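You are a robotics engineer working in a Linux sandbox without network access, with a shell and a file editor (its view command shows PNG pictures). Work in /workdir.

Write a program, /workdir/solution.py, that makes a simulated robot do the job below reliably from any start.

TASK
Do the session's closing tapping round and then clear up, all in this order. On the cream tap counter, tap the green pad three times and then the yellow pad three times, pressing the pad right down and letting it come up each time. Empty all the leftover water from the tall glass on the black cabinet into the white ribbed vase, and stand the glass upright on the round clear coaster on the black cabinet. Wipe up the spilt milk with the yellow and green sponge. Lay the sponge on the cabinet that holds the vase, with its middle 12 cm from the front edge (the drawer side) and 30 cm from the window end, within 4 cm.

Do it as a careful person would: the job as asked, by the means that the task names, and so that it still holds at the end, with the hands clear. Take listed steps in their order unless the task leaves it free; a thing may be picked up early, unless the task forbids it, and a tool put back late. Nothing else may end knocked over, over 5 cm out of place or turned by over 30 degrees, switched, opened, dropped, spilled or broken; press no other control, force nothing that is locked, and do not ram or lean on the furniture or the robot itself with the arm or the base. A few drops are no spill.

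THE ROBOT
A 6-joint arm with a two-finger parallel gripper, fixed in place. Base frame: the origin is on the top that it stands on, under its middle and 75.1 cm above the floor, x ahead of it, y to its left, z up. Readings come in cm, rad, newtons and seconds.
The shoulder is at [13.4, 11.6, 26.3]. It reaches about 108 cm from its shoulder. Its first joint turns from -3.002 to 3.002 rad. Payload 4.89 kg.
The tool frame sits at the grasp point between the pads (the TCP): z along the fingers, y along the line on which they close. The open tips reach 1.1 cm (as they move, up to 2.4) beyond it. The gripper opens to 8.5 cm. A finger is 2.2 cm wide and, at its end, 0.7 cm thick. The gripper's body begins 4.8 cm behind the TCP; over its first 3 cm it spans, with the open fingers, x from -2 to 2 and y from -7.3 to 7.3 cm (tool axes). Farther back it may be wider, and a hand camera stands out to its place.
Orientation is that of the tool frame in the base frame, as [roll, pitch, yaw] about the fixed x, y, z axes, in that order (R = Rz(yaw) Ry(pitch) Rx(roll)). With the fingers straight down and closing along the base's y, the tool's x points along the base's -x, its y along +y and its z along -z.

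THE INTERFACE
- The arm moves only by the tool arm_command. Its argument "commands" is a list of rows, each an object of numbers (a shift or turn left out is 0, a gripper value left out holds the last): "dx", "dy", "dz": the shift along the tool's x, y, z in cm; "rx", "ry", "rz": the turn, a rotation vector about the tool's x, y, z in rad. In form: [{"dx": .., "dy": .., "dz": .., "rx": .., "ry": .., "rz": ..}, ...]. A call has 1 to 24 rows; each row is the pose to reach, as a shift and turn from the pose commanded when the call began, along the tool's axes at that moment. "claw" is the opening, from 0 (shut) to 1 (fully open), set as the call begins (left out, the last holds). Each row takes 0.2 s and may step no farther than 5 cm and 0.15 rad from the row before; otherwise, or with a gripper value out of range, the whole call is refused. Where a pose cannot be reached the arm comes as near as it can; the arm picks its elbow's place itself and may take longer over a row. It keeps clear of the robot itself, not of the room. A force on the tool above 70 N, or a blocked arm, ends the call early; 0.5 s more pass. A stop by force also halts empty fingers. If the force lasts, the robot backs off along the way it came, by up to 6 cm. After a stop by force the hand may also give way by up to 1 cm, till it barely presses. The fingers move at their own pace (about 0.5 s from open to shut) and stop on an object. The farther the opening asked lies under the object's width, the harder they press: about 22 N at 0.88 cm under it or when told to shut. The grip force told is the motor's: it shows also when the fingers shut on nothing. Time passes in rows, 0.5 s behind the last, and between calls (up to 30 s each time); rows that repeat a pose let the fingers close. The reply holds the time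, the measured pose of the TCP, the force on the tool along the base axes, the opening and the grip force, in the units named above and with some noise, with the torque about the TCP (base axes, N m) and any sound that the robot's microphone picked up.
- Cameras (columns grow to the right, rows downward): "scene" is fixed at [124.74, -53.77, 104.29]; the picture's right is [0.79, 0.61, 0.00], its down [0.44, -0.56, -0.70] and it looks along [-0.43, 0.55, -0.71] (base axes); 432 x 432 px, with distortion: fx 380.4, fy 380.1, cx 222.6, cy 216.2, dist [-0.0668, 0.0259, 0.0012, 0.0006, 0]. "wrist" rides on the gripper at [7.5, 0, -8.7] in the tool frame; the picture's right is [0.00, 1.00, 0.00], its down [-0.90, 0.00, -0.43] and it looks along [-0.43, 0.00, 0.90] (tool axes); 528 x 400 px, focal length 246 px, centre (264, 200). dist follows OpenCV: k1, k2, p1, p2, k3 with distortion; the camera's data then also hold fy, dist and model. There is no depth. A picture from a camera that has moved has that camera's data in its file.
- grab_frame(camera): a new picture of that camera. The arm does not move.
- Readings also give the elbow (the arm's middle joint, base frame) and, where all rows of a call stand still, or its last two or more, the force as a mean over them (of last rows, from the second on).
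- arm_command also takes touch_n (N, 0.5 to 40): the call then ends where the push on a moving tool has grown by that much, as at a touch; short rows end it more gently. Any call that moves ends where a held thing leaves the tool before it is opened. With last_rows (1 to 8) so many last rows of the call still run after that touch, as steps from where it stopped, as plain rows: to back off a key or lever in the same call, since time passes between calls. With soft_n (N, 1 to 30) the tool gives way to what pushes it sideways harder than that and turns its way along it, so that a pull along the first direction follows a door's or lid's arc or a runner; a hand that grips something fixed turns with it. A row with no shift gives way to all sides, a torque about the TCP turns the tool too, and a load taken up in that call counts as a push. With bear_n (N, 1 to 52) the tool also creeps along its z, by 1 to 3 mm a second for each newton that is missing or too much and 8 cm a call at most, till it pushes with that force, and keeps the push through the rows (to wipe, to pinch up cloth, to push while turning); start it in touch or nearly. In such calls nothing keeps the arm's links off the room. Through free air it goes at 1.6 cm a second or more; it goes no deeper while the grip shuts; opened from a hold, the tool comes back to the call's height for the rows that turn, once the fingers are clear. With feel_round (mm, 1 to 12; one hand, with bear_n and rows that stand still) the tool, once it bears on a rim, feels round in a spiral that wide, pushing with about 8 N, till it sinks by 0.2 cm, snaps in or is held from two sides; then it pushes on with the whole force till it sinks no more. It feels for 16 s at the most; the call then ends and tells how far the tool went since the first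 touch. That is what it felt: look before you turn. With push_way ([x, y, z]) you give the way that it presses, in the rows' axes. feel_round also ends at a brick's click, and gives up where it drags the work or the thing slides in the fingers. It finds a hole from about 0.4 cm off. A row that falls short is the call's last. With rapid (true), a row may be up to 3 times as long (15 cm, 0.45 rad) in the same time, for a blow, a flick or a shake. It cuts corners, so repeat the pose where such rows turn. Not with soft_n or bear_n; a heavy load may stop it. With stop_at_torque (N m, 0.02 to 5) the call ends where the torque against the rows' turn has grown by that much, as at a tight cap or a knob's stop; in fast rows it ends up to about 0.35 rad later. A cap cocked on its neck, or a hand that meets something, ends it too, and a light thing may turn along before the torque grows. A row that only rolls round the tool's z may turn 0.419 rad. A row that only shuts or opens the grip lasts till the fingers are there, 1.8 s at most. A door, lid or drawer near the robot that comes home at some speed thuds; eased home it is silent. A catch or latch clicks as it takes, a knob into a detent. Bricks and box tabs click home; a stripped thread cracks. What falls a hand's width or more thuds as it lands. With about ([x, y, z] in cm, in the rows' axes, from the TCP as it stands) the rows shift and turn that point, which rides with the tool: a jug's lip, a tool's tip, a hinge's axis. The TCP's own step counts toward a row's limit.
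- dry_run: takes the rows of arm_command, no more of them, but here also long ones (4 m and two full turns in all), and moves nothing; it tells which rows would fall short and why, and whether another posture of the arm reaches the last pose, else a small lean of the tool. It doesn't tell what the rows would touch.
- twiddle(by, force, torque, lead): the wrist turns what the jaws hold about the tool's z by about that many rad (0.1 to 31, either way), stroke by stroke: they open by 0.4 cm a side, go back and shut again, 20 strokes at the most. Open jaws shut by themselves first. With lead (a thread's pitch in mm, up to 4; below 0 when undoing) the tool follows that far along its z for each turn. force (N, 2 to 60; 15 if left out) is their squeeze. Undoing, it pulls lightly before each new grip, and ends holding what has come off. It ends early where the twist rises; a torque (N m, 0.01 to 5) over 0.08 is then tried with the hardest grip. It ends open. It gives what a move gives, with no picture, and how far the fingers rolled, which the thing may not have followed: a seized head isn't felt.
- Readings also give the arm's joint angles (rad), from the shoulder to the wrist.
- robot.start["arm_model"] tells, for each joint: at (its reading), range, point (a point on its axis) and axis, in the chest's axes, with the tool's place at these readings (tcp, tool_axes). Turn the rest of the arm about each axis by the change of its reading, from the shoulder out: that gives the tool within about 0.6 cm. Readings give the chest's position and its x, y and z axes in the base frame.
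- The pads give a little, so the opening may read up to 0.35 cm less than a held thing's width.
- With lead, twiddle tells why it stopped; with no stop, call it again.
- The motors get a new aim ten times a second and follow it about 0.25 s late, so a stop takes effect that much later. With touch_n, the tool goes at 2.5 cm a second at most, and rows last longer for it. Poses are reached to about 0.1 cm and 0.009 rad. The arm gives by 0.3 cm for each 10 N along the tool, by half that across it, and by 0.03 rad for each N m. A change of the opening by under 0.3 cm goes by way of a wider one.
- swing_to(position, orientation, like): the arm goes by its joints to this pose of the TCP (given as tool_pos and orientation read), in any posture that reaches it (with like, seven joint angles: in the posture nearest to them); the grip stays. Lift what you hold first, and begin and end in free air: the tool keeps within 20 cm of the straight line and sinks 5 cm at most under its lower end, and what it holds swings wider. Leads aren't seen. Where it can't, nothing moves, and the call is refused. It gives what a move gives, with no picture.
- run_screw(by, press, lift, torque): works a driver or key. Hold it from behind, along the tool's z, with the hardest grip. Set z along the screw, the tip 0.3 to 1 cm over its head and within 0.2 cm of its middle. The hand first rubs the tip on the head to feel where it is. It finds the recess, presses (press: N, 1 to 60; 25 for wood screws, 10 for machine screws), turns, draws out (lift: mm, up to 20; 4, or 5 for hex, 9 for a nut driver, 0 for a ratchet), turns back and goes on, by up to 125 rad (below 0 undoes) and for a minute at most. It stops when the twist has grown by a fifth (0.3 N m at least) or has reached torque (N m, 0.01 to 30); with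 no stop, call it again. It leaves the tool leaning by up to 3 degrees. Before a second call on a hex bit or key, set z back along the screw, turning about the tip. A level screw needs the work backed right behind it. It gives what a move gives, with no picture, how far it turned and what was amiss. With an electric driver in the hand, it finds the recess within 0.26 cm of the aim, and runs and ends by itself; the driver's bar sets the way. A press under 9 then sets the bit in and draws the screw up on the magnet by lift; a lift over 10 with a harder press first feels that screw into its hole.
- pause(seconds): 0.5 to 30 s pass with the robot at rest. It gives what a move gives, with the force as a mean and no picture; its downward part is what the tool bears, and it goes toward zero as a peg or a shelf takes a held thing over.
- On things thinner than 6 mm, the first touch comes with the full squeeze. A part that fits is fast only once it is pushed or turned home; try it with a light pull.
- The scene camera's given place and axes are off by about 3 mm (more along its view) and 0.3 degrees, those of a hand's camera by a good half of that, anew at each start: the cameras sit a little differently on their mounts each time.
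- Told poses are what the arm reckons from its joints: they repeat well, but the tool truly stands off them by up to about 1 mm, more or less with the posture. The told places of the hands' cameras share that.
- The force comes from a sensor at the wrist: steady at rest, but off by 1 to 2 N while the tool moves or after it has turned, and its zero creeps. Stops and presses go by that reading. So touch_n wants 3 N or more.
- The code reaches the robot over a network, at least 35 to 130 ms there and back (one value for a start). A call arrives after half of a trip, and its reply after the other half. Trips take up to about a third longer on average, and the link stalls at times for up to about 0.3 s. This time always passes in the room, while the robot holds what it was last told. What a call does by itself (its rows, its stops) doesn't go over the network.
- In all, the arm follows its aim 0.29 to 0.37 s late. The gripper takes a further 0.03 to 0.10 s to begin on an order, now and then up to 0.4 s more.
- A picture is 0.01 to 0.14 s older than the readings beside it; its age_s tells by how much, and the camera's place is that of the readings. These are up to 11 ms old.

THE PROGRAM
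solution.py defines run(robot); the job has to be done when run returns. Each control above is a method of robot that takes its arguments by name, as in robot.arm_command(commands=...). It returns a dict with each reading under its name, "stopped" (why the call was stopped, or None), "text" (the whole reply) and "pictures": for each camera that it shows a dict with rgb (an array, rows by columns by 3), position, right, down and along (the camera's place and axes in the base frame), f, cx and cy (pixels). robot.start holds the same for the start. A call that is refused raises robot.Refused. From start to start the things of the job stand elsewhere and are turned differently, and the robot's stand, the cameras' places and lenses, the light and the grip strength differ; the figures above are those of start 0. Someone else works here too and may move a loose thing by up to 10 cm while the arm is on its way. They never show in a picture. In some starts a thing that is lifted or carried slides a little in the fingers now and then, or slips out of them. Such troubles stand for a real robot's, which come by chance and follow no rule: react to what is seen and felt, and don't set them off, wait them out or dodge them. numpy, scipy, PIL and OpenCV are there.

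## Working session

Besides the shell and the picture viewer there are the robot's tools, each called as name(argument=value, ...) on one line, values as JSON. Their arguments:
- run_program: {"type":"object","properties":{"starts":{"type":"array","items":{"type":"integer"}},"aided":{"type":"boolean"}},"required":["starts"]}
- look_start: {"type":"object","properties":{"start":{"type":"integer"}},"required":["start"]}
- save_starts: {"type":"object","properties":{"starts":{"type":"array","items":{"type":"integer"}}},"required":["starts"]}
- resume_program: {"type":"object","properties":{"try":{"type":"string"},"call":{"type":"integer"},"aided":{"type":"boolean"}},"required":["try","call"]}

Start 0 reads:
clock: 0.0
tool_pos: [51.84, -13.28, 55.8]
orientation: [3.14, 0.0, 3.14]
force: [0.0, 0.0, 0.0]
wrist_torque: [0.0, 0.0, 0.0]
finger_gap: 8.52
grip_force: 0.1
joint angles: [-0.567, -0.042, 0.0, 1.321, 1.281, 1.569, -0.565]
elbow: [4.9, 1.51, 68.79]
chest position: [-0.02, 0.01, 26.3]
chest axes: [[1.0, 0.0, 0.0], [0.0, 1.0, 0.0], [0.0, 0.0, 1.0]]
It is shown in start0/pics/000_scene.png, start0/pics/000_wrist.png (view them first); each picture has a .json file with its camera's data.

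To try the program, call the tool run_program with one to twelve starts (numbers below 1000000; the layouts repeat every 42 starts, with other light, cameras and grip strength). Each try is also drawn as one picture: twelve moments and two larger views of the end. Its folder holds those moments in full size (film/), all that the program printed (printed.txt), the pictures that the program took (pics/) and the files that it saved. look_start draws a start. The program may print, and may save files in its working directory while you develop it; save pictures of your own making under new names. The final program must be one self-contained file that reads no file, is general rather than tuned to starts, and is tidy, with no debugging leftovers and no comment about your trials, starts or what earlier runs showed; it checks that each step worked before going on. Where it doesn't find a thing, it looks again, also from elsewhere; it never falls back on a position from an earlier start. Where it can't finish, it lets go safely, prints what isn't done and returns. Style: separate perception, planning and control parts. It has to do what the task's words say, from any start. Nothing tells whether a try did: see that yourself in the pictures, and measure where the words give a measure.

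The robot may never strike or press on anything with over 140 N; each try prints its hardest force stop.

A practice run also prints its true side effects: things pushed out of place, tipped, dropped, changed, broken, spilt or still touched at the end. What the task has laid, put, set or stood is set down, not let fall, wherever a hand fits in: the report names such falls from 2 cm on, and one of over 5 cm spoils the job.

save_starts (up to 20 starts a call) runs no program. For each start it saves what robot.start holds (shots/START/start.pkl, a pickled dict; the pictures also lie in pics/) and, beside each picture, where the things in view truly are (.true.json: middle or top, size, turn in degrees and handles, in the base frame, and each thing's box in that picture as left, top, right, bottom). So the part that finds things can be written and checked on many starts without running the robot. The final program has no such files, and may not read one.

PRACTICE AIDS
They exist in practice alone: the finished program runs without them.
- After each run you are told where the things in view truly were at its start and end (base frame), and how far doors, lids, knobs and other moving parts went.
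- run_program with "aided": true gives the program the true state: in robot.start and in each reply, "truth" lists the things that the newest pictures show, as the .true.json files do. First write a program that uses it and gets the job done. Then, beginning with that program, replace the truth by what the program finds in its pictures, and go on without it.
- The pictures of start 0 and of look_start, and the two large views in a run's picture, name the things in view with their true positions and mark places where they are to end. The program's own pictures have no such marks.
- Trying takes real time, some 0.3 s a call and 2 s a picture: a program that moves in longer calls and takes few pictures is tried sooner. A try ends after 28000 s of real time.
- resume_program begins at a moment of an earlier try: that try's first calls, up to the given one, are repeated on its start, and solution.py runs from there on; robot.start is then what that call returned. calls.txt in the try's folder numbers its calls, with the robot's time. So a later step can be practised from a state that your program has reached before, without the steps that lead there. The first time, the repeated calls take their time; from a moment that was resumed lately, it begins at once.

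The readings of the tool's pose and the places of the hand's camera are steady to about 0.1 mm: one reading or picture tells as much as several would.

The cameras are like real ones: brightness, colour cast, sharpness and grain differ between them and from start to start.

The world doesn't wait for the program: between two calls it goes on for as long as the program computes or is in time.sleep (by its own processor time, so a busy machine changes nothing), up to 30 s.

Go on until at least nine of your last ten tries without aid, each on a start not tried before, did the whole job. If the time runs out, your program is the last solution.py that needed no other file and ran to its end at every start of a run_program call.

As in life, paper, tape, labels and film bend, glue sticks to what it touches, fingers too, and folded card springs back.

```bash
cd /workdir; ls -laR . | head -50; cat start0/pics/*.json; nproc; free -g; python3 -c "import sys,numpy,scipy,cv2,PIL;print(sys.version,numpy.__version__,scipy.__version__,cv2.__version__,PIL.__version__)"; pip list 2>/dev/null
```

```text
.:
total 16
drwxr-xr-x  4 agent agent 4096 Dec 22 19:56 .
drwxr-xr-x 22 root  root  4096 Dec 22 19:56 ..
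drwxr-xr-x  2 agent agent 4096 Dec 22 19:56 pics
drwxr-xr-x  3 agent agent 4096 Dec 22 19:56 start0

./pics:
total 8
drwxr-xr-x 2 agent agent 4096 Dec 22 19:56 .
drwxr-xr-x 4 agent agent 4096 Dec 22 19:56 ..

./start0:
total 12
drwxr-xr-x 3 agent agent 4096 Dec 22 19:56 .
drwxr-xr-x 4 agent agent 4096 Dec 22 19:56 ..
drwxr-xr-x 2 agent agent 4096 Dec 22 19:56 pics

./start0/pics:
total 552
drwxr-xr-x 2 agent agent   4096 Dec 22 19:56 .
drwxr-xr-x 3 agent agent   4096 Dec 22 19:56 ..
-rw-r--r-- 1 agent agent    275 Jan  1  1970 000_scene.json
-rw-r--r-- 1 agent agent 249325 Jan  1  1970 000_scene.png
-rw-r--r-- 1 agent agent    193 Jan  1  1970 000_wrist.json
-rw-r--r-- 1 agent agent 295031 Jan  1  1970 000_wrist.png
{"position": [124.74, -53.77, 104.29], "right": [0.7888, 0.6147, 0.0], "down": [0.4369, -0.5606, -0.7035], "along": [-0.4324, 0.5549, -0.7107], "f": 380.4, "cx": 222.6, "cy": 216.2, "fy": 380.1, "dist": [-0.0668, 0.0259, 0.0012, 0.0006, 0], "model": "radial", "age_s": 0.038}{"position": [44.33, -13.17, 64.54], "right": [0.0008, 1.0, 0.0023], "down": [0.9024, -0.0018, 0.4308], "along": [0.4308, 0.0017, -0.9024], "f": 245.8, "cx": 264.0, "cy": 200.0, "age_s": 0.047}2
               total        used        free      shared  buff/cache   available
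Mem:               3           0           3           0           0           3
Swap:              0           0           0
3.13.15 (main, Aug  5 2026, 12:25:43) [GCC 15.3.0] 2.3.5 1.16.1 4.12.0 12.3.0
```

View /workdir/start0/pics/000_scene.png

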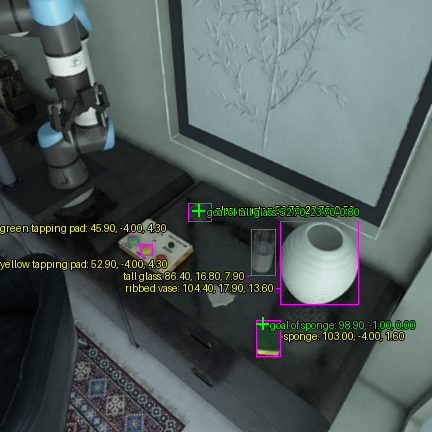

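View /workdir/start0/pics/000_wrist.png

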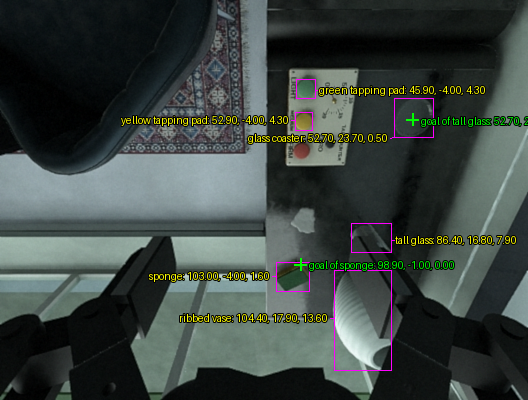

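save_starts(starts=[0,1,2,3,4,5,6,7,8,9,10,11,12,13,14,15,16,17,18,19])

```text
shots/0: start.pkl, pics/000_scene.true.json, pics/000_wrist.true.json
shots/1: start.pkl, pics/000_scene.true.json, pics/000_wrist.true.json
shots/2: start.pkl, pics/000_scene.true.json, pics/000_wrist.true.json
shots/3: start.pkl, pics/000_scene.true.json, pics/000_wrist.true.json
shots/4: start.pkl, pics/000_scene.true.json, pics/000_wrist.true.json
shots/5: start.pkl, pics/000_scene.true.json, pics/000_wrist.true.json
shots/6: start.pkl, pics/000_scene.true.json, pics/000_wrist.true.json
shots/7: start.pkl, pics/000_scene.true.json, pics/000_wrist.true.json
shots/8: start.pkl, pics/000_scene.true.json, pics/000_wrist.true.json
shots/9: start.pkl, pics/000_scene.true.json, pics/000_wrist.true.json
shots/10: start.pkl, pics/000_scene.true.json, pics/000_wrist.true.json
shots/11: start.pkl, pics/000_scene.true.json, pics/000_wrist.true.json
shots/12: start.pkl, pics/000_scene.true.json, pics/000_wrist.true.json
shots/13: start.pkl, pics/000_scene.true.json, pics/000_wrist.true.json
shots/14: start.pkl, pics/000_scene.true.json, pics/000_wrist.true.json
shots/15: start.pkl, pics/000_scene.true.json, pics/000_wrist.true.json
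shots/16: start.pkl, pics/000_scene.true.json, pics/000_wrist.true.json
shots/17: start.pkl, pics/000_scene.true.json, pics/000_wrist.true.json
shots/18: start.pkl, pics/000_scene.true.json, pics/000_wrist.true.json
shots/19: start.pkl, pics/000_scene.true.json, pics/000_wrist.true.json
```

look_start(start=1)

```text
clock: 0.0
tool_pos: [32.29, -21.53, 61.52]
orientation: [3.141, 0.0, 3.141]
force: [0.0, 0.0, 0.0]
wrist_torque: [0.0, 0.0, 0.0]
finger_gap: 8.51
grip_force: 0.1
joint angles: [-1.091, -0.312, 0.0, 1.379, 1.066, 1.571, -1.091]
elbow: [0.61, 11.89, 66.7]
chest position: [-0.01, 0.01, 26.3]
chest axes: [[1.0, 0.0, 0.0], [0.0, 1.0, 0.0], [0.0, 0.0, 1.0]]
pictures: runs/002_start1/pics/000_scene.png, runs/002_start1/pics/000_wrist.png
```

save_starts(starts=[20,21,22,23,24,25,26,27,28,29,30,31,32,33,34,35,36,37,38,39])

```text
shots/20: start.pkl, pics/000_scene.true.json, pics/000_wrist.true.json
shots/21: start.pkl, pics/000_scene.true.json, pics/000_wrist.true.json
shots/22: start.pkl, pics/000_scene.true.json, pics/000_wrist.true.json
shots/23: start.pkl, pics/000_scene.true.json, pics/000_wrist.true.json
shots/24: start.pkl, pics/000_scene.true.json, pics/000_wrist.true.json
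shots/25: start.pkl, pics/000_scene.true.json, pics/000_wrist.true.json
shots/26: start.pkl, pics/000_scene.true.json, pics/000_wrist.true.json
shots/27: start.pkl, pics/000_scene.true.json, pics/000_wrist.true.json
shots/28: start.pkl, pics/000_scene.true.json, pics/000_wrist.true.json
shots/29: start.pkl, pics/000_scene.true.json, pics/000_wrist.true.json
shots/30: start.pkl, pics/000_scene.true.json, pics/000_wrist.true.json
shots/31: start.pkl, pics/000_scene.true.json, pics/000_wrist.true.json
shots/32: start.pkl, pics/000_scene.true.json, pics/000_wrist.true.json
shots/33: start.pkl, pics/000_scene.true.json, pics/000_wrist.true.json
shots/34: start.pkl, pics/000_scene.true.json, pics/000_wrist.true.json
shots/35: start.pkl, pics/000_scene.true.json, pics/000_wrist.true.json
shots/36: start.pkl, pics/000_scene.true.json, pics/000_wrist.true.json
shots/37: start.pkl, pics/000_scene.true.json, pics/000_wrist.true.json
shots/38: start.pkl, pics/000_scene.true.json, pics/000_wrist.true.json
shots/39: start.pkl, pics/000_scene.true.json, pics/000_wrist.true.json
```

```bash
cd /workdir; ls -R shots/0; cat shots/0/pics/*.true.json; python3 -c "
import pickle
s=pickle.load(open('shots/0/start.pkl','rb'))
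for k,v in s.items():
    if k=='pictures':
        for c,p in v.items():
            print(c,{kk:(vv if kk!='rgb' else vv.shape) for kk,vv in p.items()})
    else: print(k,repr(v))
"
```

```text
shots/0:
pics
start.pkl

shots/0/pics:
000_scene.json
000_scene.png
000_scene.true.json
000_wrist.json
000_wrist.png
000_wrist.true.json
{"time_s": 0.0, "things": [{"name": "green tapping pad", "centre": [45.9, -4.0, 4.3], "handles": [[45.9, -4.0, 4.9]], "moves": "slides", "axis": [0.0, 0.0, -1.0], "now": -0.0, "shut_open": [0.0, 0.6], "box": [127, 235, 139, 245]}, {"name": "yellow tapping pad", "centre": [52.9, -4.0, 4.3], "handles": [[52.9, -4.0, 4.9]], "moves": "slides", "axis": [0.0, 0.0, -1.0], "now": -0.0, "shut_open": [0.0, 0.6], "box": [140, 244, 152, 255]}, {"name": "tall glass", "centre": [86.4, 16.8, 7.9], "size": [6.9, 6.8, 15.8], "yaw": -34.0, "tilt": 0, "foot_top_z": [0.0, 15.8], "box": [251, 229, 275, 275]}, {"name": "ribbed vase", "centre": [104.4, 17.9, 13.6], "size": [22.4, 21.8, 27.2], "yaw": 0.0, "tilt": 0, "foot_top_z": [0.0, 27.2], "box": [280, 221, 358, 304]}, {"name": "glass coaster", "centre": [52.7, 23.7, 0.5], "size": [9.1, 9.1, 0.9], "yaw": 66.0, "tilt": 0, "foot_top_z": [0.0, 0.9], "box": [188, 203, 211, 221]}, {"name": "sponge", "centre": [103.0, -4.0, 1.6], "corners": [[103.1, 1.4, 2.9], [98.1, -1.9, 0.3], [102.9, -9.4, 0.3], [107.9, -6.1, 0.3]], "top_z": 3.2, "box": [256, 320, 280, 356]}, {"name": "right cabinet top", "top": [82.9, 13.0, 0.0], "size": [78.0, 46.0], "yaw": 0.0}]}{"time_s": 0.0, "things": [{"name": "green tapping pad", "centre": [45.9, -4.0, 4.3], "handles": [[45.9, -4.0, 4.9]], "moves": "slides", "axis": [0.0, 0.0, -1.0], "now": -0.0, "shut_open": [0.0, 0.6], "box": [296, 79, 315, 98]}, {"name": "yellow tapping pad", "centre": [52.9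, -4.0, 4.3], "handles": [[52.9, -4.0, 4.9]], "moves": "slides", "axis": [0.0, 0.0, -1.0], "now": -0.0, "shut_open": [0.0, 0.6], "box": [295, 112, 312, 130]}, {"name": "tall glass", "centre": [86.4, 16.8, 7.9], "size": [6.9, 6.8, 15.8], "yaw": -34.0, "tilt": 0, "foot_top_z": [0.0, 15.8], "box": [351, 223, 391, 252]}, {"name": "ribbed vase", "centre": [104.4, 17.9, 13.6], "size": [22.4, 21.8, 27.2], "yaw": 0.0, "tilt": 0, "foot_top_z": [0.0, 27.2], "box": [334, 270, 391, 370]}, {"name": "glass coaster", "centre": [52.7, 23.7, 0.5], "size": [9.1, 9.1, 0.9], "yaw": 66.0, "tilt": 0, "foot_top_z": [0.0, 0.9], "box": [394, 98, 433, 137]}, {"name": "sponge", "centre": [103.0, -4.0, 1.6], "corners": [[103.1, 1.4, 2.9], [98.1, -1.9, 0.3], [102.9, -9.4, 0.3], [107.9, -6.1, 0.3]], "top_z": 3.2, "box": [276, 262, 309, 291]}, {"name": "right cabinet top", "top": [82.9, 13.0, 0.0], "size": [78.0, 46.0], "yaw": 0.0}]}stopped None
text 'clock: 0.0\ntool_pos: [51.84, -13.28, 55.8]\norientation: [3.14, 0.0, 3.14]\nforce: [0.0, 0.0, 0.0]\nwrist_torque: [0.0, 0.0, 0.0]\nfinger_gap: 8.52\ngrip_force: 0.1\njoint angles: [-0.567, -0.042, 0.0, 1.321, 1.281, 1.569, -0.565]\nelbow: [4.9, 1.51, 68.79]\nchest position: [-0.02, 0.01, 26.3]\nchest axes: [[1.0, 0.0, 0.0], [0.0, 1.0, 0.0], [0.0, 0.0, 1.0]]'
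clock 0.0
tool_pos [51.84, -13.28, 55.8]
orientation [3.14, 0.0, 3.14]
force [0.0, 0.0, 0.0]
wrist_torque [0.0, 0.0, 0.0]
finger_gap 8.52
grip_force 0.1
joint angles [-0.567, -0.042, 0.0, 1.321, 1.281, 1.569, -0.565]
elbow [4.9, 1.51, 68.79]
chest position [-0.02, 0.01, 26.3]
chest axes [[1.0, 0.0, 0.0], [0.0, 1.0, 0.0], [0.0, 0.0, 1.0]]
scene {'position': array([124.74, -53.77, 104.29]), 'right': array([0.7888, 0.6147, 0.    ]), 'down': array([ 0.4369, -0.5606, -0.7035]), 'along': array([-0.4324,  0.5549, -0.7107]), 'f': 380.4, 'cx': 222.6, 'cy': 216.2, 'fy': 380.1, 'dist': array([-0.0668,  0.0259,  0.0012,  0.0006,  0.    ]), 'model': 'radial', 'age_s': 0.038, 'rgb': (432, 432, 3)}
wrist {'position': array([ 44.33, -13.17,  64.54]), 'right': array([8.0e-04, 1.0e+00, 2.3e-03]), 'down': array([ 0.9024, -0.0018,  0.4308]), 'along': array([ 0.4308,  0.0017, -0.9024]), 'f': 245.8, 'cx': 264.0, 'cy': 200.0, 'age_s': 0.047, 'rgb': (400, 528, 3)}
arm_model {'at': [-0.56706, -0.04154, 0.0, 1.32209, 1.28055, 1.56957, -0.56549], 'range': [[-2.96706, 2.96706], [-1.65806, 1.95477], [0.0, 0.0], [0.03491, 2.86234], [-1.15192, 4.76475], [-2.96706, 2.96706], [-3.05433, 3.05433]], 'point': [[6.0, 0.0, 0.0], [13.41, 11.64, 0.0], [13.41, 11.64, 0.0], [4.89, 1.54, 42.47], [36.57, -18.64, 53.69], [43.39, -7.93, 53.69], [51.83, -13.29, 43.69]], 'axis': [[0.0, 0.0, 1.0], [0.5372, 0.8435, 0.0], [0.0, 0.0, 0.0], [0.5372, 0.8435, 0.0], [-0.5372, -0.8435, 0.0], [-0.8435, 0.5372, 0.0], [0.0006, 0.001, -1.0]], 'slides': [False, False, False, False, False, False, False], 'tcp': [51.84, -13.27, 29.48], 'tool_axes': [[-1.0, 0.0015, -0.0006], [0.0015, 1.0, 0.001], [0.0006, 0.001, -1.0]]}
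```

save_starts(starts=[40,41,42,43,44,45,46,47,48,49,50,51,52,53,54,55,56,57,58,59])

```text
shots/40: start.pkl, pics/000_scene.true.json, pics/000_wrist.true.json
shots/41: start.pkl, pics/000_scene.true.json, pics/000_wrist.true.json
shots/42: start.pkl, pics/000_scene.true.json, pics/000_wrist.true.json
shots/43: start.pkl, pics/000_scene.true.json, pics/000_wrist.true.json
shots/44: start.pkl, pics/000_scene.true.json, pics/000_wrist.true.json
shots/45: start.pkl, pics/000_scene.true.json, pics/000_wrist.true.json
shots/46: start.pkl, pics/000_scene.true.json, pics/000_wrist.true.json
shots/47: start.pkl, pics/000_scene.true.json, pics/000_wrist.true.json
shots/48: start.pkl, pics/000_scene.true.json, pics/000_wrist.true.json
shots/49: start.pkl, pics/000_scene.true.json, pics/000_wrist.true.json
shots/50: start.pkl, pics/000_scene.true.json, pics/000_wrist.true.json
shots/51: start.pkl, pics/000_scene.true.json, pics/000_wrist.true.json
shots/52: start.pkl, pics/000_scene.true.json, pics/000_wrist.true.json
shots/53: start.pkl, pics/000_scene.true.json, pics/000_wrist.true.json
shots/54: start.pkl, pics/000_scene.true.json, pics/000_wrist.true.json
shots/55: start.pkl, pics/000_scene.true.json, pics/000_wrist.true.json
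shots/56: start.pkl, pics/000_scene.true.json, pics/000_wrist.true.json
shots/57: start.pkl, pics/000_scene.true.json, pics/000_wrist.true.json
shots/58: start.pkl, pics/000_scene.true.json, pics/000_wrist.true.json
shots/59: start.pkl, pics/000_scene.true.json, pics/000_wrist.true.json
```

```bash
cd /workdir; cat > summ.py <<'E'
import pickle,json,numpy as np,glob,os
for i in range(60):
    s=pickle.load(open(f'shots/{i}/start.pkl','rb'))
    T={}
    for c in ('wrist','scene'):
        for t in json.load(open(f'shots/{i}/pics/000_{c}.true.json'))['things']: T[t['name']]=t
    g=lambda n,k='centre': T.get(n,{}).get(k)
    sp=np.array(g('sponge','corners')) if 'sponge' in T else None
    print(i,'tool',s['tool_pos'],'G',g('green tapping pad'),'Y',g('yellow tapping pad'),'gl',g('tall glass'),g('tall glass','size'),'v',g('ribbed vase'),g('ribbed vase','size'),'co',g('glass coaster'),'sp',g('sponge'),'cab',g('right cabinet top','top'),g('right cabinet top','size'),g('right cabinet top','yaw'),[k for k in T if k not in ('green tapping pad','yellow tapping pad','tall glass','ribbed vase','glass coaster','sponge','right cabinet top')])
E
python3 summ.py
```

```text
0 tool [51.84, -13.28, 55.8] G [45.9, -4.0, 4.3] Y [52.9, -4.0, 4.3] gl [86.4, 16.8, 7.9] [6.9, 6.8, 15.8] v [104.4, 17.9, 13.6] [22.4, 21.8, 27.2] co [52.7, 23.7, 0.5] sp [103.0, -4.0, 1.6] cab [82.9, 13.0, 0.0] [78.0, 46.0] 0.0 []
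1 tool [32.29, -21.53, 61.52] G [47.5, -9.0, 4.3] Y [54.5, -9.0, 4.3] gl [82.6, 4.9, 7.9] [6.9, 6.8, 15.8] v [106.0, 12.9, 13.6] [22.4, 21.8, 27.2] co [70.5, 29.5, 0.5] sp [109.4, -8.5, 1.6] cab [77.9, 8.0, 0.0] [78.0, 46.0] 0.0 []
2 tool [32.56, 21.04, 60.89] G [45.8, -4.0, 4.3] Y [52.8, -4.0, 4.3] gl [83.9, 20.6, 7.9] [6.9, 6.8, 15.8] v [104.2, 17.9, 13.6] [22.4, 21.8, 27.2] co [51.1, 29.5, 0.5] sp [101.0, 0.9, 1.6] cab [82.9, 13.0, 0.0] [78.0, 46.0] 0.0 []
3 tool [28.06, -26.81, 58.48] G [48.1, -9.0, 4.3] Y [55.1, -9.0, 4.3] gl [87.6, 21.3, 7.9] [6.9, 6.8, 15.8] v [106.6, 12.9, 13.6] [22.4, 21.8, 27.2] co [73.6, 26.5, 0.5] sp [106.6, -8.1, 1.6] cab [77.9, 8.0, 0.0] [78.0, 46.0] 0.0 []
4 tool [30.23, 24.35, 55.93] G [43.6, -4.0, 4.3] Y [50.6, -4.0, 4.3] gl [69.5, 8.8, 7.9] [6.9, 6.8, 15.8] v [102.1, 17.9, 13.6] [22.4, 21.8, 27.2] co [50.1, 21.0, 0.5] sp [103.1, -1.4, 1.6] cab [82.9, 13.0, 0.0] [78.0, 46.0] 0.0 []
5 tool [46.78, 11.25, 54.41] G [44.4, -4.0, 4.3] Y [51.4, -4.0, 4.3] gl [84.1, 18.2, 7.9] [6.9, 6.8, 15.8] v [102.8, 17.9, 13.6] [22.4, 21.8, 27.2] co [70.2, 12.6, 0.5] sp [107.7, -2.1, 1.6] cab [82.9, 13.0, 0.0] [78.0, 46.0] 0.0 []
6 tool [35.48, 15.77, 60.39] G [36.4, -9.0, 3.9] Y [43.4, -9.0, 4.1] gl [58.5, 25.8, 7.9] [6.9, 6.8, 15.8] v [95.1, 12.9, 13.6] [22.4, 21.8, 27.2] co [42.8, 14.3, 0.5] sp [93.5, -7.2, 1.6] cab [77.9, 8.0, 0.0] [78.0, 46.0] 0.0 []
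7 tool [39.98, 25.5, 57.37] G [45.6, -4.0, 4.3] Y [52.6, -4.0, 4.3] gl [61.6, 29.2, 7.9] [6.9, 6.8, 15.8] v [104.1, 17.9, 13.6] [22.4, 21.8, 27.2] co [45.4, 25.0, 0.5] sp [103.8, 0.7, 1.6] cab [82.9, 13.0, 0.0] [78.0, 46.0] 0.0 []
8 tool [43.84, 5.88, 61.79] G [42.5, -9.0, 4.2] Y [49.5, -9.0, 4.2] gl [63.4, 24.1, 7.9] [6.9, 6.8, 15.8] v [100.9, 12.1, 13.6] [22.4, 21.8, 27.2] co [51.0, 28.8, 0.5] sp [103.5, -7.0, 1.6] cab [82.9, 8.0, 0.0] [78.0, 46.0] 0.0 []
9 tool [40.93, -14.46, 63.16] G [52.4, -4.0, 4.3] Y [59.4, -4.0, 4.3] gl [79.3, 23.4, 7.9] [6.9, 6.8, 15.8] v [110.9, 17.9, 13.6] [22.4, 21.8, 27.2] co [51.3, 30.1, 0.5] sp [107.3, -3.4, 1.6] cab [82.9, 13.0, 0.0] [78.0, 46.0] 0.0 []
10 tool [46.47, 9.5, 58.39] G [52.6, -4.0, 4.3] Y [59.6, -4.0, 4.3] gl [71.9, 30.6, 7.9] [6.9, 6.8, 15.8] v [111.1, 17.9, 13.6] [22.4, 21.8, 27.2] co [54.5, 19.4, 0.5] sp [108.8, -0.1, 1.6] cab [82.9, 13.0, 0.0] [78.0, 46.0] 0.0 []
11 tool [46.8, -11.57, 59.03] G [45.1, -9.0, 4.3] Y [52.1, -9.0, 4.3] gl [81.5, 4.1, 7.9] [6.9, 6.8, 15.8] v [105.1, 14.6, 13.6] [22.4, 21.8, 27.2] co [60.8, 16.3, 0.5] sp [108.3, -8.5, 1.6] cab [82.9, 8.0, 0.0] [78.0, 46.0] 0.0 []
12 tool [43.3, -15.88, 62.93] G [40.0, -9.0, 4.3] Y [47.0, -9.0, 4.3] gl [71.7, 16.1, 7.9] [6.9, 6.8, 15.8] v [97.1, 13.4, 13.6] [22.4, 21.8, 27.2] co [52.5, 15.5, 0.5] sp [101.2, -8.7, 1.6] cab [77.9, 8.0, 0.0] [78.0, 46.0] 0.0 []
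13 tool [29.3, 25.43, 60.45] G [52.1, -4.0, 4.3] Y [59.1, -4.0, 4.3] gl [80.2, 24.4, 7.9] [6.9, 6.8, 15.8] v [110.6, 17.9, 13.6] [22.4, 21.8, 27.2] co [61.0, 34.7, 0.5] sp [107.2, -2.7, 1.6] cab [82.9, 13.0, 0.0] [78.0, 46.0] 0.0 []
14 tool [41.65, -12.49, 58.51] G [44.4, -4.0, 4.3] Y [51.4, -4.0, 4.3] gl [82.7, 11.6, 7.9] [6.9, 6.8, 15.8] v [102.9, 17.9, 13.6] [22.4, 21.8, 27.2] co [76.3, 27.4, 0.5] sp [106.5, -1.1, 1.6] cab None None None []
15 tool [42.59, -20.77, 55.28] G [41.9, -4.0, 4.1] Y [48.9, -4.0, 4.2] gl [82.9, 27.9, 7.9] [6.9, 6.8, 15.8] v [100.4, 17.9, 13.6] [22.4, 21.8, 27.2] co [58.6, 22.9, 0.5] sp [98.7, -0.8, 1.6] cab [82.9, 13.0, 0.0] [78.0, 46.0] 0.0 []
16 tool [24.98, 29.67, 58.36] G [44.0, -4.0, 4.3] Y [51.0, -4.0, 4.3] gl [83.1, 22.3, 7.9] [6.9, 6.8, 15.8] v [102.5, 17.9, 13.6] [22.4, 21.8, 27.2] co [62.9, 23.0, 0.5] sp [108.2, -0.2, 1.6] cab [82.9, 13.0, 0.0] [78.0, 46.0] 0.0 []
17 tool [36.67, 12.61, 61.15] G [49.8, -4.0, 4.3] Y [56.8, -4.0, 4.3] gl [79.5, 10.4, 7.9] [6.9, 6.8, 15.8] v [108.3, 17.9, 13.6] [22.4, 21.8, 27.2] co [74.1, 26.6, 0.5] sp [104.3, -1.1, 1.6] cab [87.9, 13.0, 0.0] [78.0, 46.0] 0.0 []
18 tool [31.09, -23.24, 62.91] G [45.5, -4.0, 4.3] Y [52.5, -4.0, 4.3] gl [69.6, 19.5, 7.9] [6.9, 6.8, 15.8] v [104.0, 17.9, 13.6] [22.4, 21.8, 27.2] co [69.0, 33.4, 0.5] sp [102.5, 0.2, 1.6] cab [82.9, 13.0, 0.0] [78.0, 46.0] 0.0 []
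19 tool [4.45, -43.3, 57.47] G [20.5, -33.2, 4.2] Y [25.5, -38.2, 4.2] gl [54.4, -36.0, 7.9] [6.9, 6.8, 15.8] v [82.0, -63.5, 13.6] [22.4, 21.8, 27.2] co [62.2, -27.6, 0.5] sp [70.1, -81.4, 1.6] cab [60.8, -49.4, 0.0] [78.0, 46.0] -45.0 []
20 tool [47.27, 6.51, 55.46] G [43.1, -4.0, 4.2] Y [50.1, -4.0, 4.2] gl [55.7, 31.8, 7.9] [6.9, 6.8, 15.8] v [104.0, 17.2, 13.6] [22.4, 21.8, 27.2] co [71.2, 16.3, 0.5] sp [105.2, -4.0, 1.6] cab [82.9, 13.0, 0.0] [78.0, 46.0] 0.0 []
21 tool [41.15, -23.53, 56.06] G [40.7, -4.0, 3.9] Y [47.7, -4.0, 4.1] gl [62.0, 29.3, 7.9] [6.9, 6.8, 15.8] v [98.7, 19.5, 13.6] [22.4, 21.8, 27.2] co [49.5, 27.9, 0.5] sp [99.3, -3.4, 1.6] cab [82.9, 13.0, 0.0] [78.0, 46.0] 0.0 []
22 tool [31.9, -22.06, 60.2] G [40.8, -9.0, 3.9] Y [47.8, -9.0, 4.1] gl [65.6, 13.0, 7.9] [6.9, 6.8, 15.8] v [99.4, 12.9, 13.6] [22.4, 21.8, 27.2] co [70.9, 25.3, 0.5] sp [99.8, -6.6, 1.6] cab [82.9, 8.0, 0.0] [78.0, 46.0] 0.0 []
23 tool [36.72, -12.6, 64.3] G [43.2, -4.0, 4.2] Y [50.2, -4.0, 4.3] gl [71.7, -1.6, 7.9] [6.9, 6.8, 15.8] v [100.2, 17.3, 13.6] [22.4, 21.8, 27.2] co [44.1, 25.6, 0.5] sp [104.2, -2.0, 1.6] cab [82.9, 13.0, 0.0] [78.0, 46.0] 0.0 []
24 tool [27.78, 27.07, 59.36] G [35.8, -4.0, 3.9] Y [42.8, -4.0, 4.1] gl [62.0, 26.7, 7.9] [6.9, 6.8, 15.8] v [94.4, 17.9, 13.6] [22.4, 21.8, 27.2] co [48.1, 26.5, 0.5] sp [95.5, -2.1, 1.6] cab [77.9, 13.0, 0.0] [78.0, 46.0] 0.0 []
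25 tool [17.2, -43.77, 60.01] G [21.2, -33.9, 4.3] Y [26.2, -38.9, 4.3] gl [61.8, -48.9, 7.9] [6.9, 6.8, 15.8] v [78.0, -59.7, 13.6] [22.4, 21.8, 27.2] co [47.1, -10.7, 0.5] sp [61.5, -72.9, 1.6] cab [60.8, -49.4, 0.0] [78.0, 46.0] -45.0 []
26 tool [48.13, 14.24, 53.25] G [46.7, -9.0, 4.3] Y [53.7, -9.0, 4.3] gl [85.2, 17.6, 7.9] [6.9, 6.8, 15.8] v [105.2, 12.9, 13.6] [22.4, 21.8, 27.2] co [71.5, 19.2, 0.5] sp [101.1, -7.7, 1.6] cab [77.9, 8.0, 0.0] [78.0, 46.0] 0.0 []
27 tool [28.23, 26.64, 55.09] G [44.9, -4.0, 4.3] Y [51.9, -4.0, 4.3] gl [81.2, 18.6, 7.9] [6.9, 6.8, 15.8] v [101.8, 19.0, 13.6] [22.4, 21.8, 27.2] co [55.6, 35.1, 0.5] sp [99.0, -1.2, 1.6] cab [82.9, 13.0, 0.0] [78.0, 46.0] 0.0 []
28 tool [38.3, -6.19, 63.92] G [44.2, -4.0, 4.3] Y [51.2, -4.0, 4.3] gl [72.1, 27.3, 7.9] [6.9, 6.8, 15.8] v [102.6, 17.9, 13.6] [22.4, 21.8, 27.2] co [60.0, 25.1, 0.5] sp [102.6, -3.6, 1.6] cab [82.9, 13.0, 0.0] [78.0, 46.0] 0.0 []
29 tool [36.19, -14.01, 64.98] G [48.2, -4.0, 4.3] Y [55.2, -4.0, 4.3] gl [68.8, 31.4, 7.9] [6.9, 6.8, 15.8] v [108.3, 16.6, 13.6] [22.4, 21.8, 27.2] co [52.2, 28.5, 0.5] sp [106.5, 0.0, 1.6] cab [77.9, 13.0, 0.0] [78.0, 46.0] 0.0 []
30 tool [54.32, -13.87, 56.28] G [42.3, -4.0, 4.1] Y [49.3, -4.0, 4.2] gl [71.9, 25.0, 7.9] [6.9, 6.8, 15.8] v [106.2, 18.1, 13.6] [22.4, 21.8, 27.2] co [49.6, 19.0, 0.5] sp [103.0, -4.0, 1.6] cab [82.9, 13.0, 0.0] [78.0, 46.0] 0.0 []
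31 tool [34.39, 18.0, 61.48] G [41.1, -9.0, 4.3] Y [48.1, -9.0, 4.3] gl [73.4, 22.9, 7.9] [6.9, 6.8, 15.8] v [99.6, 12.9, 13.6] [22.4, 21.8, 27.2] co [41.4, 26.3, 0.5] sp [100.0, -8.6, 1.6] cab [77.9, 8.0, 0.0] [78.0, 46.0] 0.0 []
32 tool [43.14, -9.26, 62.27] G [41.6, -4.0, 4.0] Y [48.6, -4.0, 4.1] gl [67.6, 24.4, 7.9] [6.9, 6.8, 15.8] v [103.3, 19.8, 13.6] [22.4, 21.8, 27.2] co [54.3, 30.0, 0.5] sp [99.5, 1.3, 1.6] cab [82.9, 13.0, 0.0] [78.0, 46.0] 0.0 []
33 tool [39.65, 25.94, 55.06] G [48.5, -4.0, 4.3] Y [55.5, -4.0, 4.3] gl [62.1, 15.9, 7.9] [6.9, 6.8, 15.8] v [103.6, 18.2, 13.6] [22.4, 21.8, 27.2] co [75.2, 26.6, 0.5] sp [103.4, -0.6, 1.6] cab [87.9, 13.0, 0.0] [78.0, 46.0] 0.0 []
34 tool [44.95, -15.16, 57.78] G [51.5, -4.0, 4.3] Y [58.5, -4.0, 4.3] gl [79.6, 21.5, 7.9] [6.9, 6.8, 15.8] v [109.9, 17.9, 13.6] [22.4, 21.8, 27.2] co [59.3, 16.4, 0.5] sp [105.9, -2.1, 1.6] cab [87.9, 13.0, 0.0] [78.0, 46.0] 0.0 []
35 tool [46.32, 10.11, 58.89] G [39.7, -9.0, 4.3] Y [46.7, -9.0, 4.3] gl [48.2, 11.8, 7.9] [6.9, 6.8, 15.8] v [98.2, 12.9, 13.6] [22.4, 21.8, 27.2] co [38.4, 25.5, 0.5] sp [102.8, -7.9, 1.6] cab [77.9, 8.0, 0.0] [78.0, 46.0] 0.0 []
36 tool [33.72, 19.19, 61.07] G [42.5, -4.0, 4.3] Y [49.5, -4.0, 4.3] gl [62.2, 30.4, 7.9] [6.9, 6.8, 15.8] v [101.0, 17.9, 13.6] [22.4, 21.8, 27.2] co [69.8, 14.9, 0.5] sp [106.0, -2.6, 1.6] cab [72.9, 13.0, 0.0] [78.0, 46.0] 0.0 []
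37 tool [43.57, -18.67, 56.57] G [35.1, -14.0, 4.3] Y [42.1, -14.0, 4.3] gl [75.5, 19.5, 7.9] [6.9, 6.8, 15.8] v [94.9, 8.8, 13.6] [22.4, 21.8, 27.2] co [69.9, 4.2, 0.5] sp [94.7, -12.5, 1.6] cab [72.9, 3.0, 0.0] [78.0, 46.0] 0.0 []
38 tool [36.44, 13.38, 64.73] G [41.9, -4.0, 4.1] Y [48.9, -4.0, 4.2] gl [68.8, 7.0, 7.9] [6.9, 6.8, 15.8] v [100.4, 17.9, 13.6] [22.4, 21.8, 27.2] co [52.5, 15.4, 0.5] sp [99.1, -0.7, 1.6] cab [82.9, 13.0, 0.0] [78.0, 46.0] 0.0 []
39 tool [39.94, 18.95, 55.03] G [36.9, -4.0, 4.1] Y [43.9, -4.0, 4.2] gl [64.6, 15.2, 7.9] [6.9, 6.8, 15.8] v [94.7, 19.7, 13.6] [22.4, 21.8, 27.2] co [58.1, 28.1, 0.5] sp [92.4, -3.8, 1.6] cab [77.9, 13.0, 0.0] [78.0, 46.0] 0.0 []
40 tool [48.03, 16.38, 53.26] G [47.5, -4.0, 4.3] Y [54.5, -4.0, 4.3] gl [81.7, 13.0, 7.9] [6.9, 6.8, 15.8] v [110.6, 17.9, 13.6] [22.4, 21.8, 27.2] co [76.3, 27.1, 0.5] sp [110.9, -3.9, 1.6] cab None None None []
41 tool [19.06, -33.89, 64.31] G [27.7, -33.4, 4.3] Y [32.7, -38.3, 4.3] gl [63.1, -36.7, 7.9] [6.9, 6.8, 15.8] v [84.5, -59.2, 13.6] [22.4, 21.8, 27.2] co [52.1, -23.3, 0.5] sp [69.0, -72.2, 1.6] cab [60.8, -42.3, 0.0] [78.0, 46.0] -45.0 []
42 tool [45.33, 13.84, 57.84] G [45.9, -4.0, 4.3] Y [52.9, -4.0, 4.3] gl [86.4, 16.8, 7.9] [6.9, 6.8, 15.8] v [104.4, 17.9, 13.6] [22.4, 21.8, 27.2] co [52.7, 23.7, 0.5] sp [103.0, -4.0, 1.6] cab [82.9, 13.0, 0.0] [78.0, 46.0] 0.0 []
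43 tool [48.36, 4.0, 57.28] G [47.5, -9.0, 4.3] Y [54.5, -9.0, 4.3] gl [82.6, 4.9, 7.9] [6.9, 6.8, 15.8] v [106.0, 12.9, 13.6] [22.4, 21.8, 27.2] co [70.5, 29.5, 0.5] sp [109.4, -8.5, 1.6] cab [77.9, 8.0, 0.0] [78.0, 46.0] 0.0 []
44 tool [34.49, 17.78, 62.93] G [45.8, -4.0, 4.3] Y [52.8, -4.0, 4.3] gl [83.9, 20.6, 7.9] [6.9, 6.8, 15.8] v [104.2, 17.9, 13.6] [22.4, 21.8, 27.2] co [51.1, 29.5, 0.5] sp [101.0, 0.9, 1.6] cab [82.9, 13.0, 0.0] [78.0, 46.0] 0.0 []
45 tool [42.17, -21.68, 55.46] G [48.1, -9.0, 4.3] Y [55.1, -9.0, 4.3] gl [87.6, 21.3, 7.9] [6.9, 6.8, 15.8] v [106.6, 12.9, 13.6] [22.4, 21.8, 27.2] co [73.6, 26.5, 0.5] sp [106.6, -8.1, 1.6] cab [77.9, 8.0, 0.0] [78.0, 46.0] 0.0 []
46 tool [33.6, 27.39, 54.25] G [43.6, -4.0, 4.3] Y [50.6, -4.0, 4.3] gl [69.5, 8.8, 7.9] [6.9, 6.8, 15.8] v [102.1, 17.9, 13.6] [22.4, 21.8, 27.2] co [50.1, 21.0, 0.5] sp [103.1, -1.4, 1.6] cab [82.9, 13.0, 0.0] [78.0, 46.0] 0.0 []
47 tool [29.42, -25.32, 64.72] G [44.4, -4.0, 4.3] Y [51.4, -4.0, 4.3] gl [84.1, 18.2, 7.9] [6.9, 6.8, 15.8] v [102.8, 17.9, 13.6] [22.4, 21.8, 27.2] co [70.2, 12.6, 0.5] sp [107.7, -2.1, 1.6] cab [82.9, 13.0, 0.0] [78.0, 46.0] 0.0 []
48 tool [47.05, -13.83, 58.95] G [36.4, -9.0, 3.9] Y [43.4, -9.0, 4.1] gl [58.5, 25.8, 7.9] [6.9, 6.8, 15.8] v [95.1, 12.9, 13.6] [22.4, 21.8, 27.2] co [42.8, 14.3, 0.5] sp [93.5, -7.2, 1.6] cab [77.9, 8.0, 0.0] [78.0, 46.0] 0.0 []
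49 tool [37.11, 23.62, 56.3] G [45.6, -4.0, 4.3] Y [52.6, -4.0, 4.3] gl [61.6, 29.2, 7.9] [6.9, 6.8, 15.8] v [104.1, 17.9, 13.6] [22.4, 21.8, 27.2] co [45.4, 25.0, 0.5] sp [103.8, 0.7, 1.6] cab [82.9, 13.0, 0.0] [78.0, 46.0] 0.0 []
50 tool [42.42, 13.74, 54.66] G [42.5, -9.0, 4.2] Y [49.5, -9.0, 4.2] gl [63.4, 24.1, 7.9] [6.9, 6.8, 15.8] v [100.9, 12.1, 13.6] [22.4, 21.8, 27.2] co [51.0, 28.8, 0.5] sp [103.5, -7.0, 1.6] cab [82.9, 8.0, 0.0] [78.0, 46.0] 0.0 []
51 tool [32.04, 21.87, 62.79] G [52.4, -4.0, 4.3] Y [59.4, -4.0, 4.3] gl [79.3, 23.4, 7.9] [6.9, 6.8, 15.8] v [110.9, 17.9, 13.6] [22.4, 21.8, 27.2] co [51.3, 30.1, 0.5] sp [107.3, -3.4, 1.6] cab [82.9, 13.0, 0.0] [78.0, 46.0] 0.0 []
52 tool [27.53, 27.37, 57.95] G [52.6, -4.0, 4.3] Y [59.6, -4.0, 4.3] gl [71.9, 30.6, 7.9] [6.9, 6.8, 15.8] v [111.1, 17.9, 13.6] [22.4, 21.8, 27.2] co [54.5, 19.4, 0.5] sp [108.8, -0.1, 1.6] cab [82.9, 13.0, 0.0] [78.0, 46.0] 0.0 []
53 tool [42.47, -21.08, 57.95] G [45.1, -9.0, 4.3] Y [52.1, -9.0, 4.3] gl [81.5, 4.1, 7.9] [6.9, 6.8, 15.8] v [105.1, 14.6, 13.6] [22.4, 21.8, 27.2] co [60.8, 16.3, 0.5] sp [108.3, -8.5, 1.6] cab None None None []
54 tool [36.44, 13.35, 58.72] G [40.0, -9.0, 4.3] Y [47.0, -9.0, 4.3] gl [71.7, 16.1, 7.9] [6.9, 6.8, 15.8] v [97.1, 13.4, 13.6] [22.4, 21.8, 27.2] co [52.5, 15.5, 0.5] sp [101.2, -8.7, 1.6] cab [77.9, 8.0, 0.0] [78.0, 46.0] 0.0 []
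55 tool [36.16, -26.05, 58.97] G [52.1, -4.0, 4.3] Y [59.1, -4.0, 4.3] gl [80.2, 24.4, 7.9] [6.9, 6.8, 15.8] v [110.6, 17.9, 13.6] [22.4, 21.8, 27.2] co [61.0, 34.7, 0.5] sp [107.2, -2.7, 1.6] cab [82.9, 13.0, 0.0] [78.0, 46.0] 0.0 []
56 tool [38.59, -4.57, 63.05] G [44.4, -4.0, 4.3] Y [51.4, -4.0, 4.3] gl [82.7, 11.6, 7.9] [6.9, 6.8, 15.8] v [102.9, 17.9, 13.6] [22.4, 21.8, 27.2] co [76.3, 27.4, 0.5] sp [106.5, -1.1, 1.6] cab None None None []
57 tool [53.87, -15.46, 55.04] G [41.9, -4.0, 4.1] Y [48.9, -4.0, 4.2] gl [82.9, 27.9, 7.9] [6.9, 6.8, 15.8] v [100.4, 17.9, 13.6] [22.4, 21.8, 27.2] co [58.6, 22.9, 0.5] sp [98.7, -0.8, 1.6] cab [82.9, 13.0, 0.0] [78.0, 46.0] 0.0 []
58 tool [47.54, -1.92, 55.18] G [44.0, -4.0, 4.3] Y [51.0, -4.0, 4.3] gl [83.1, 22.3, 7.9] [6.9, 6.8, 15.8] v [102.5, 17.9, 13.6] [22.4, 21.8, 27.2] co [62.9, 23.0, 0.5] sp [108.2, -0.2, 1.6] cab [82.9, 13.0, 0.0] [78.0, 46.0] 0.0 []
59 tool [31.54, 22.69, 54.74] G [49.8, -4.0, 4.3] Y [56.8, -4.0, 4.3] gl [79.5, 10.4, 7.9] [6.9, 6.8, 15.8] v [108.3, 17.9, 13.6] [22.4, 21.8, 27.2] co [74.1, 26.6, 0.5] sp [104.3, -1.1, 1.6] cab [87.9, 13.0, 0.0] [78.0, 46.0] 0.0 []
```

```bash
cd /workdir; mkdir -p tmp; cat > mont.py <<'E'
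import pickle,sys,numpy as np,cv2
def mont(ims,n):
    h=max(i.shape[0] for i in ims);w=max(i.shape[1] for i in ims)
    r=(len(ims)+n-1)//n
    M=np.zeros((r*h,n*w,3),np.uint8)
    for k,i in enumerate(ims):
        M[(k//n)*h:(k//n)*h+i.shape[0],(k%n)*w:(k%n)*w+i.shape[1]]=i
    return M
if __name__=='__main__':
    cam=sys.argv[1];ids=list(map(int,sys.argv[4:]));ims=[]
    for i in ids:
        s=pickle.load(open(f'shots/{i}/start.pkl','rb'))
        im=s['pictures'][cam]['rgb'][...,::-1].copy()
        cv2.putText(im,str(i),(5,20),0,0.7,(0,255,255),2);ims.append(im)
    cv2.imwrite(sys.argv[2],mont(ims,int(sys.argv[3])))
E
python3 mont.py scene tmp/a.png 4 0 1 2 3 4 5 6 7 8 9 19 25; python3 mont.py wrist tmp/b.png 3 0 1 2 3 4 5 6 7 19
python3 -c "
import pickle,cv2
s=pickle.load(open('shots/0/start.pkl','rb'))
im=s['pictures']['scene']['rgb'][...,::-1]
cv2.imwrite('tmp/c.png',cv2.resize(im,None,fx=3,fy=3,interpolation=cv2.INTER_CUBIC))
"
```

```text
(no output)
```

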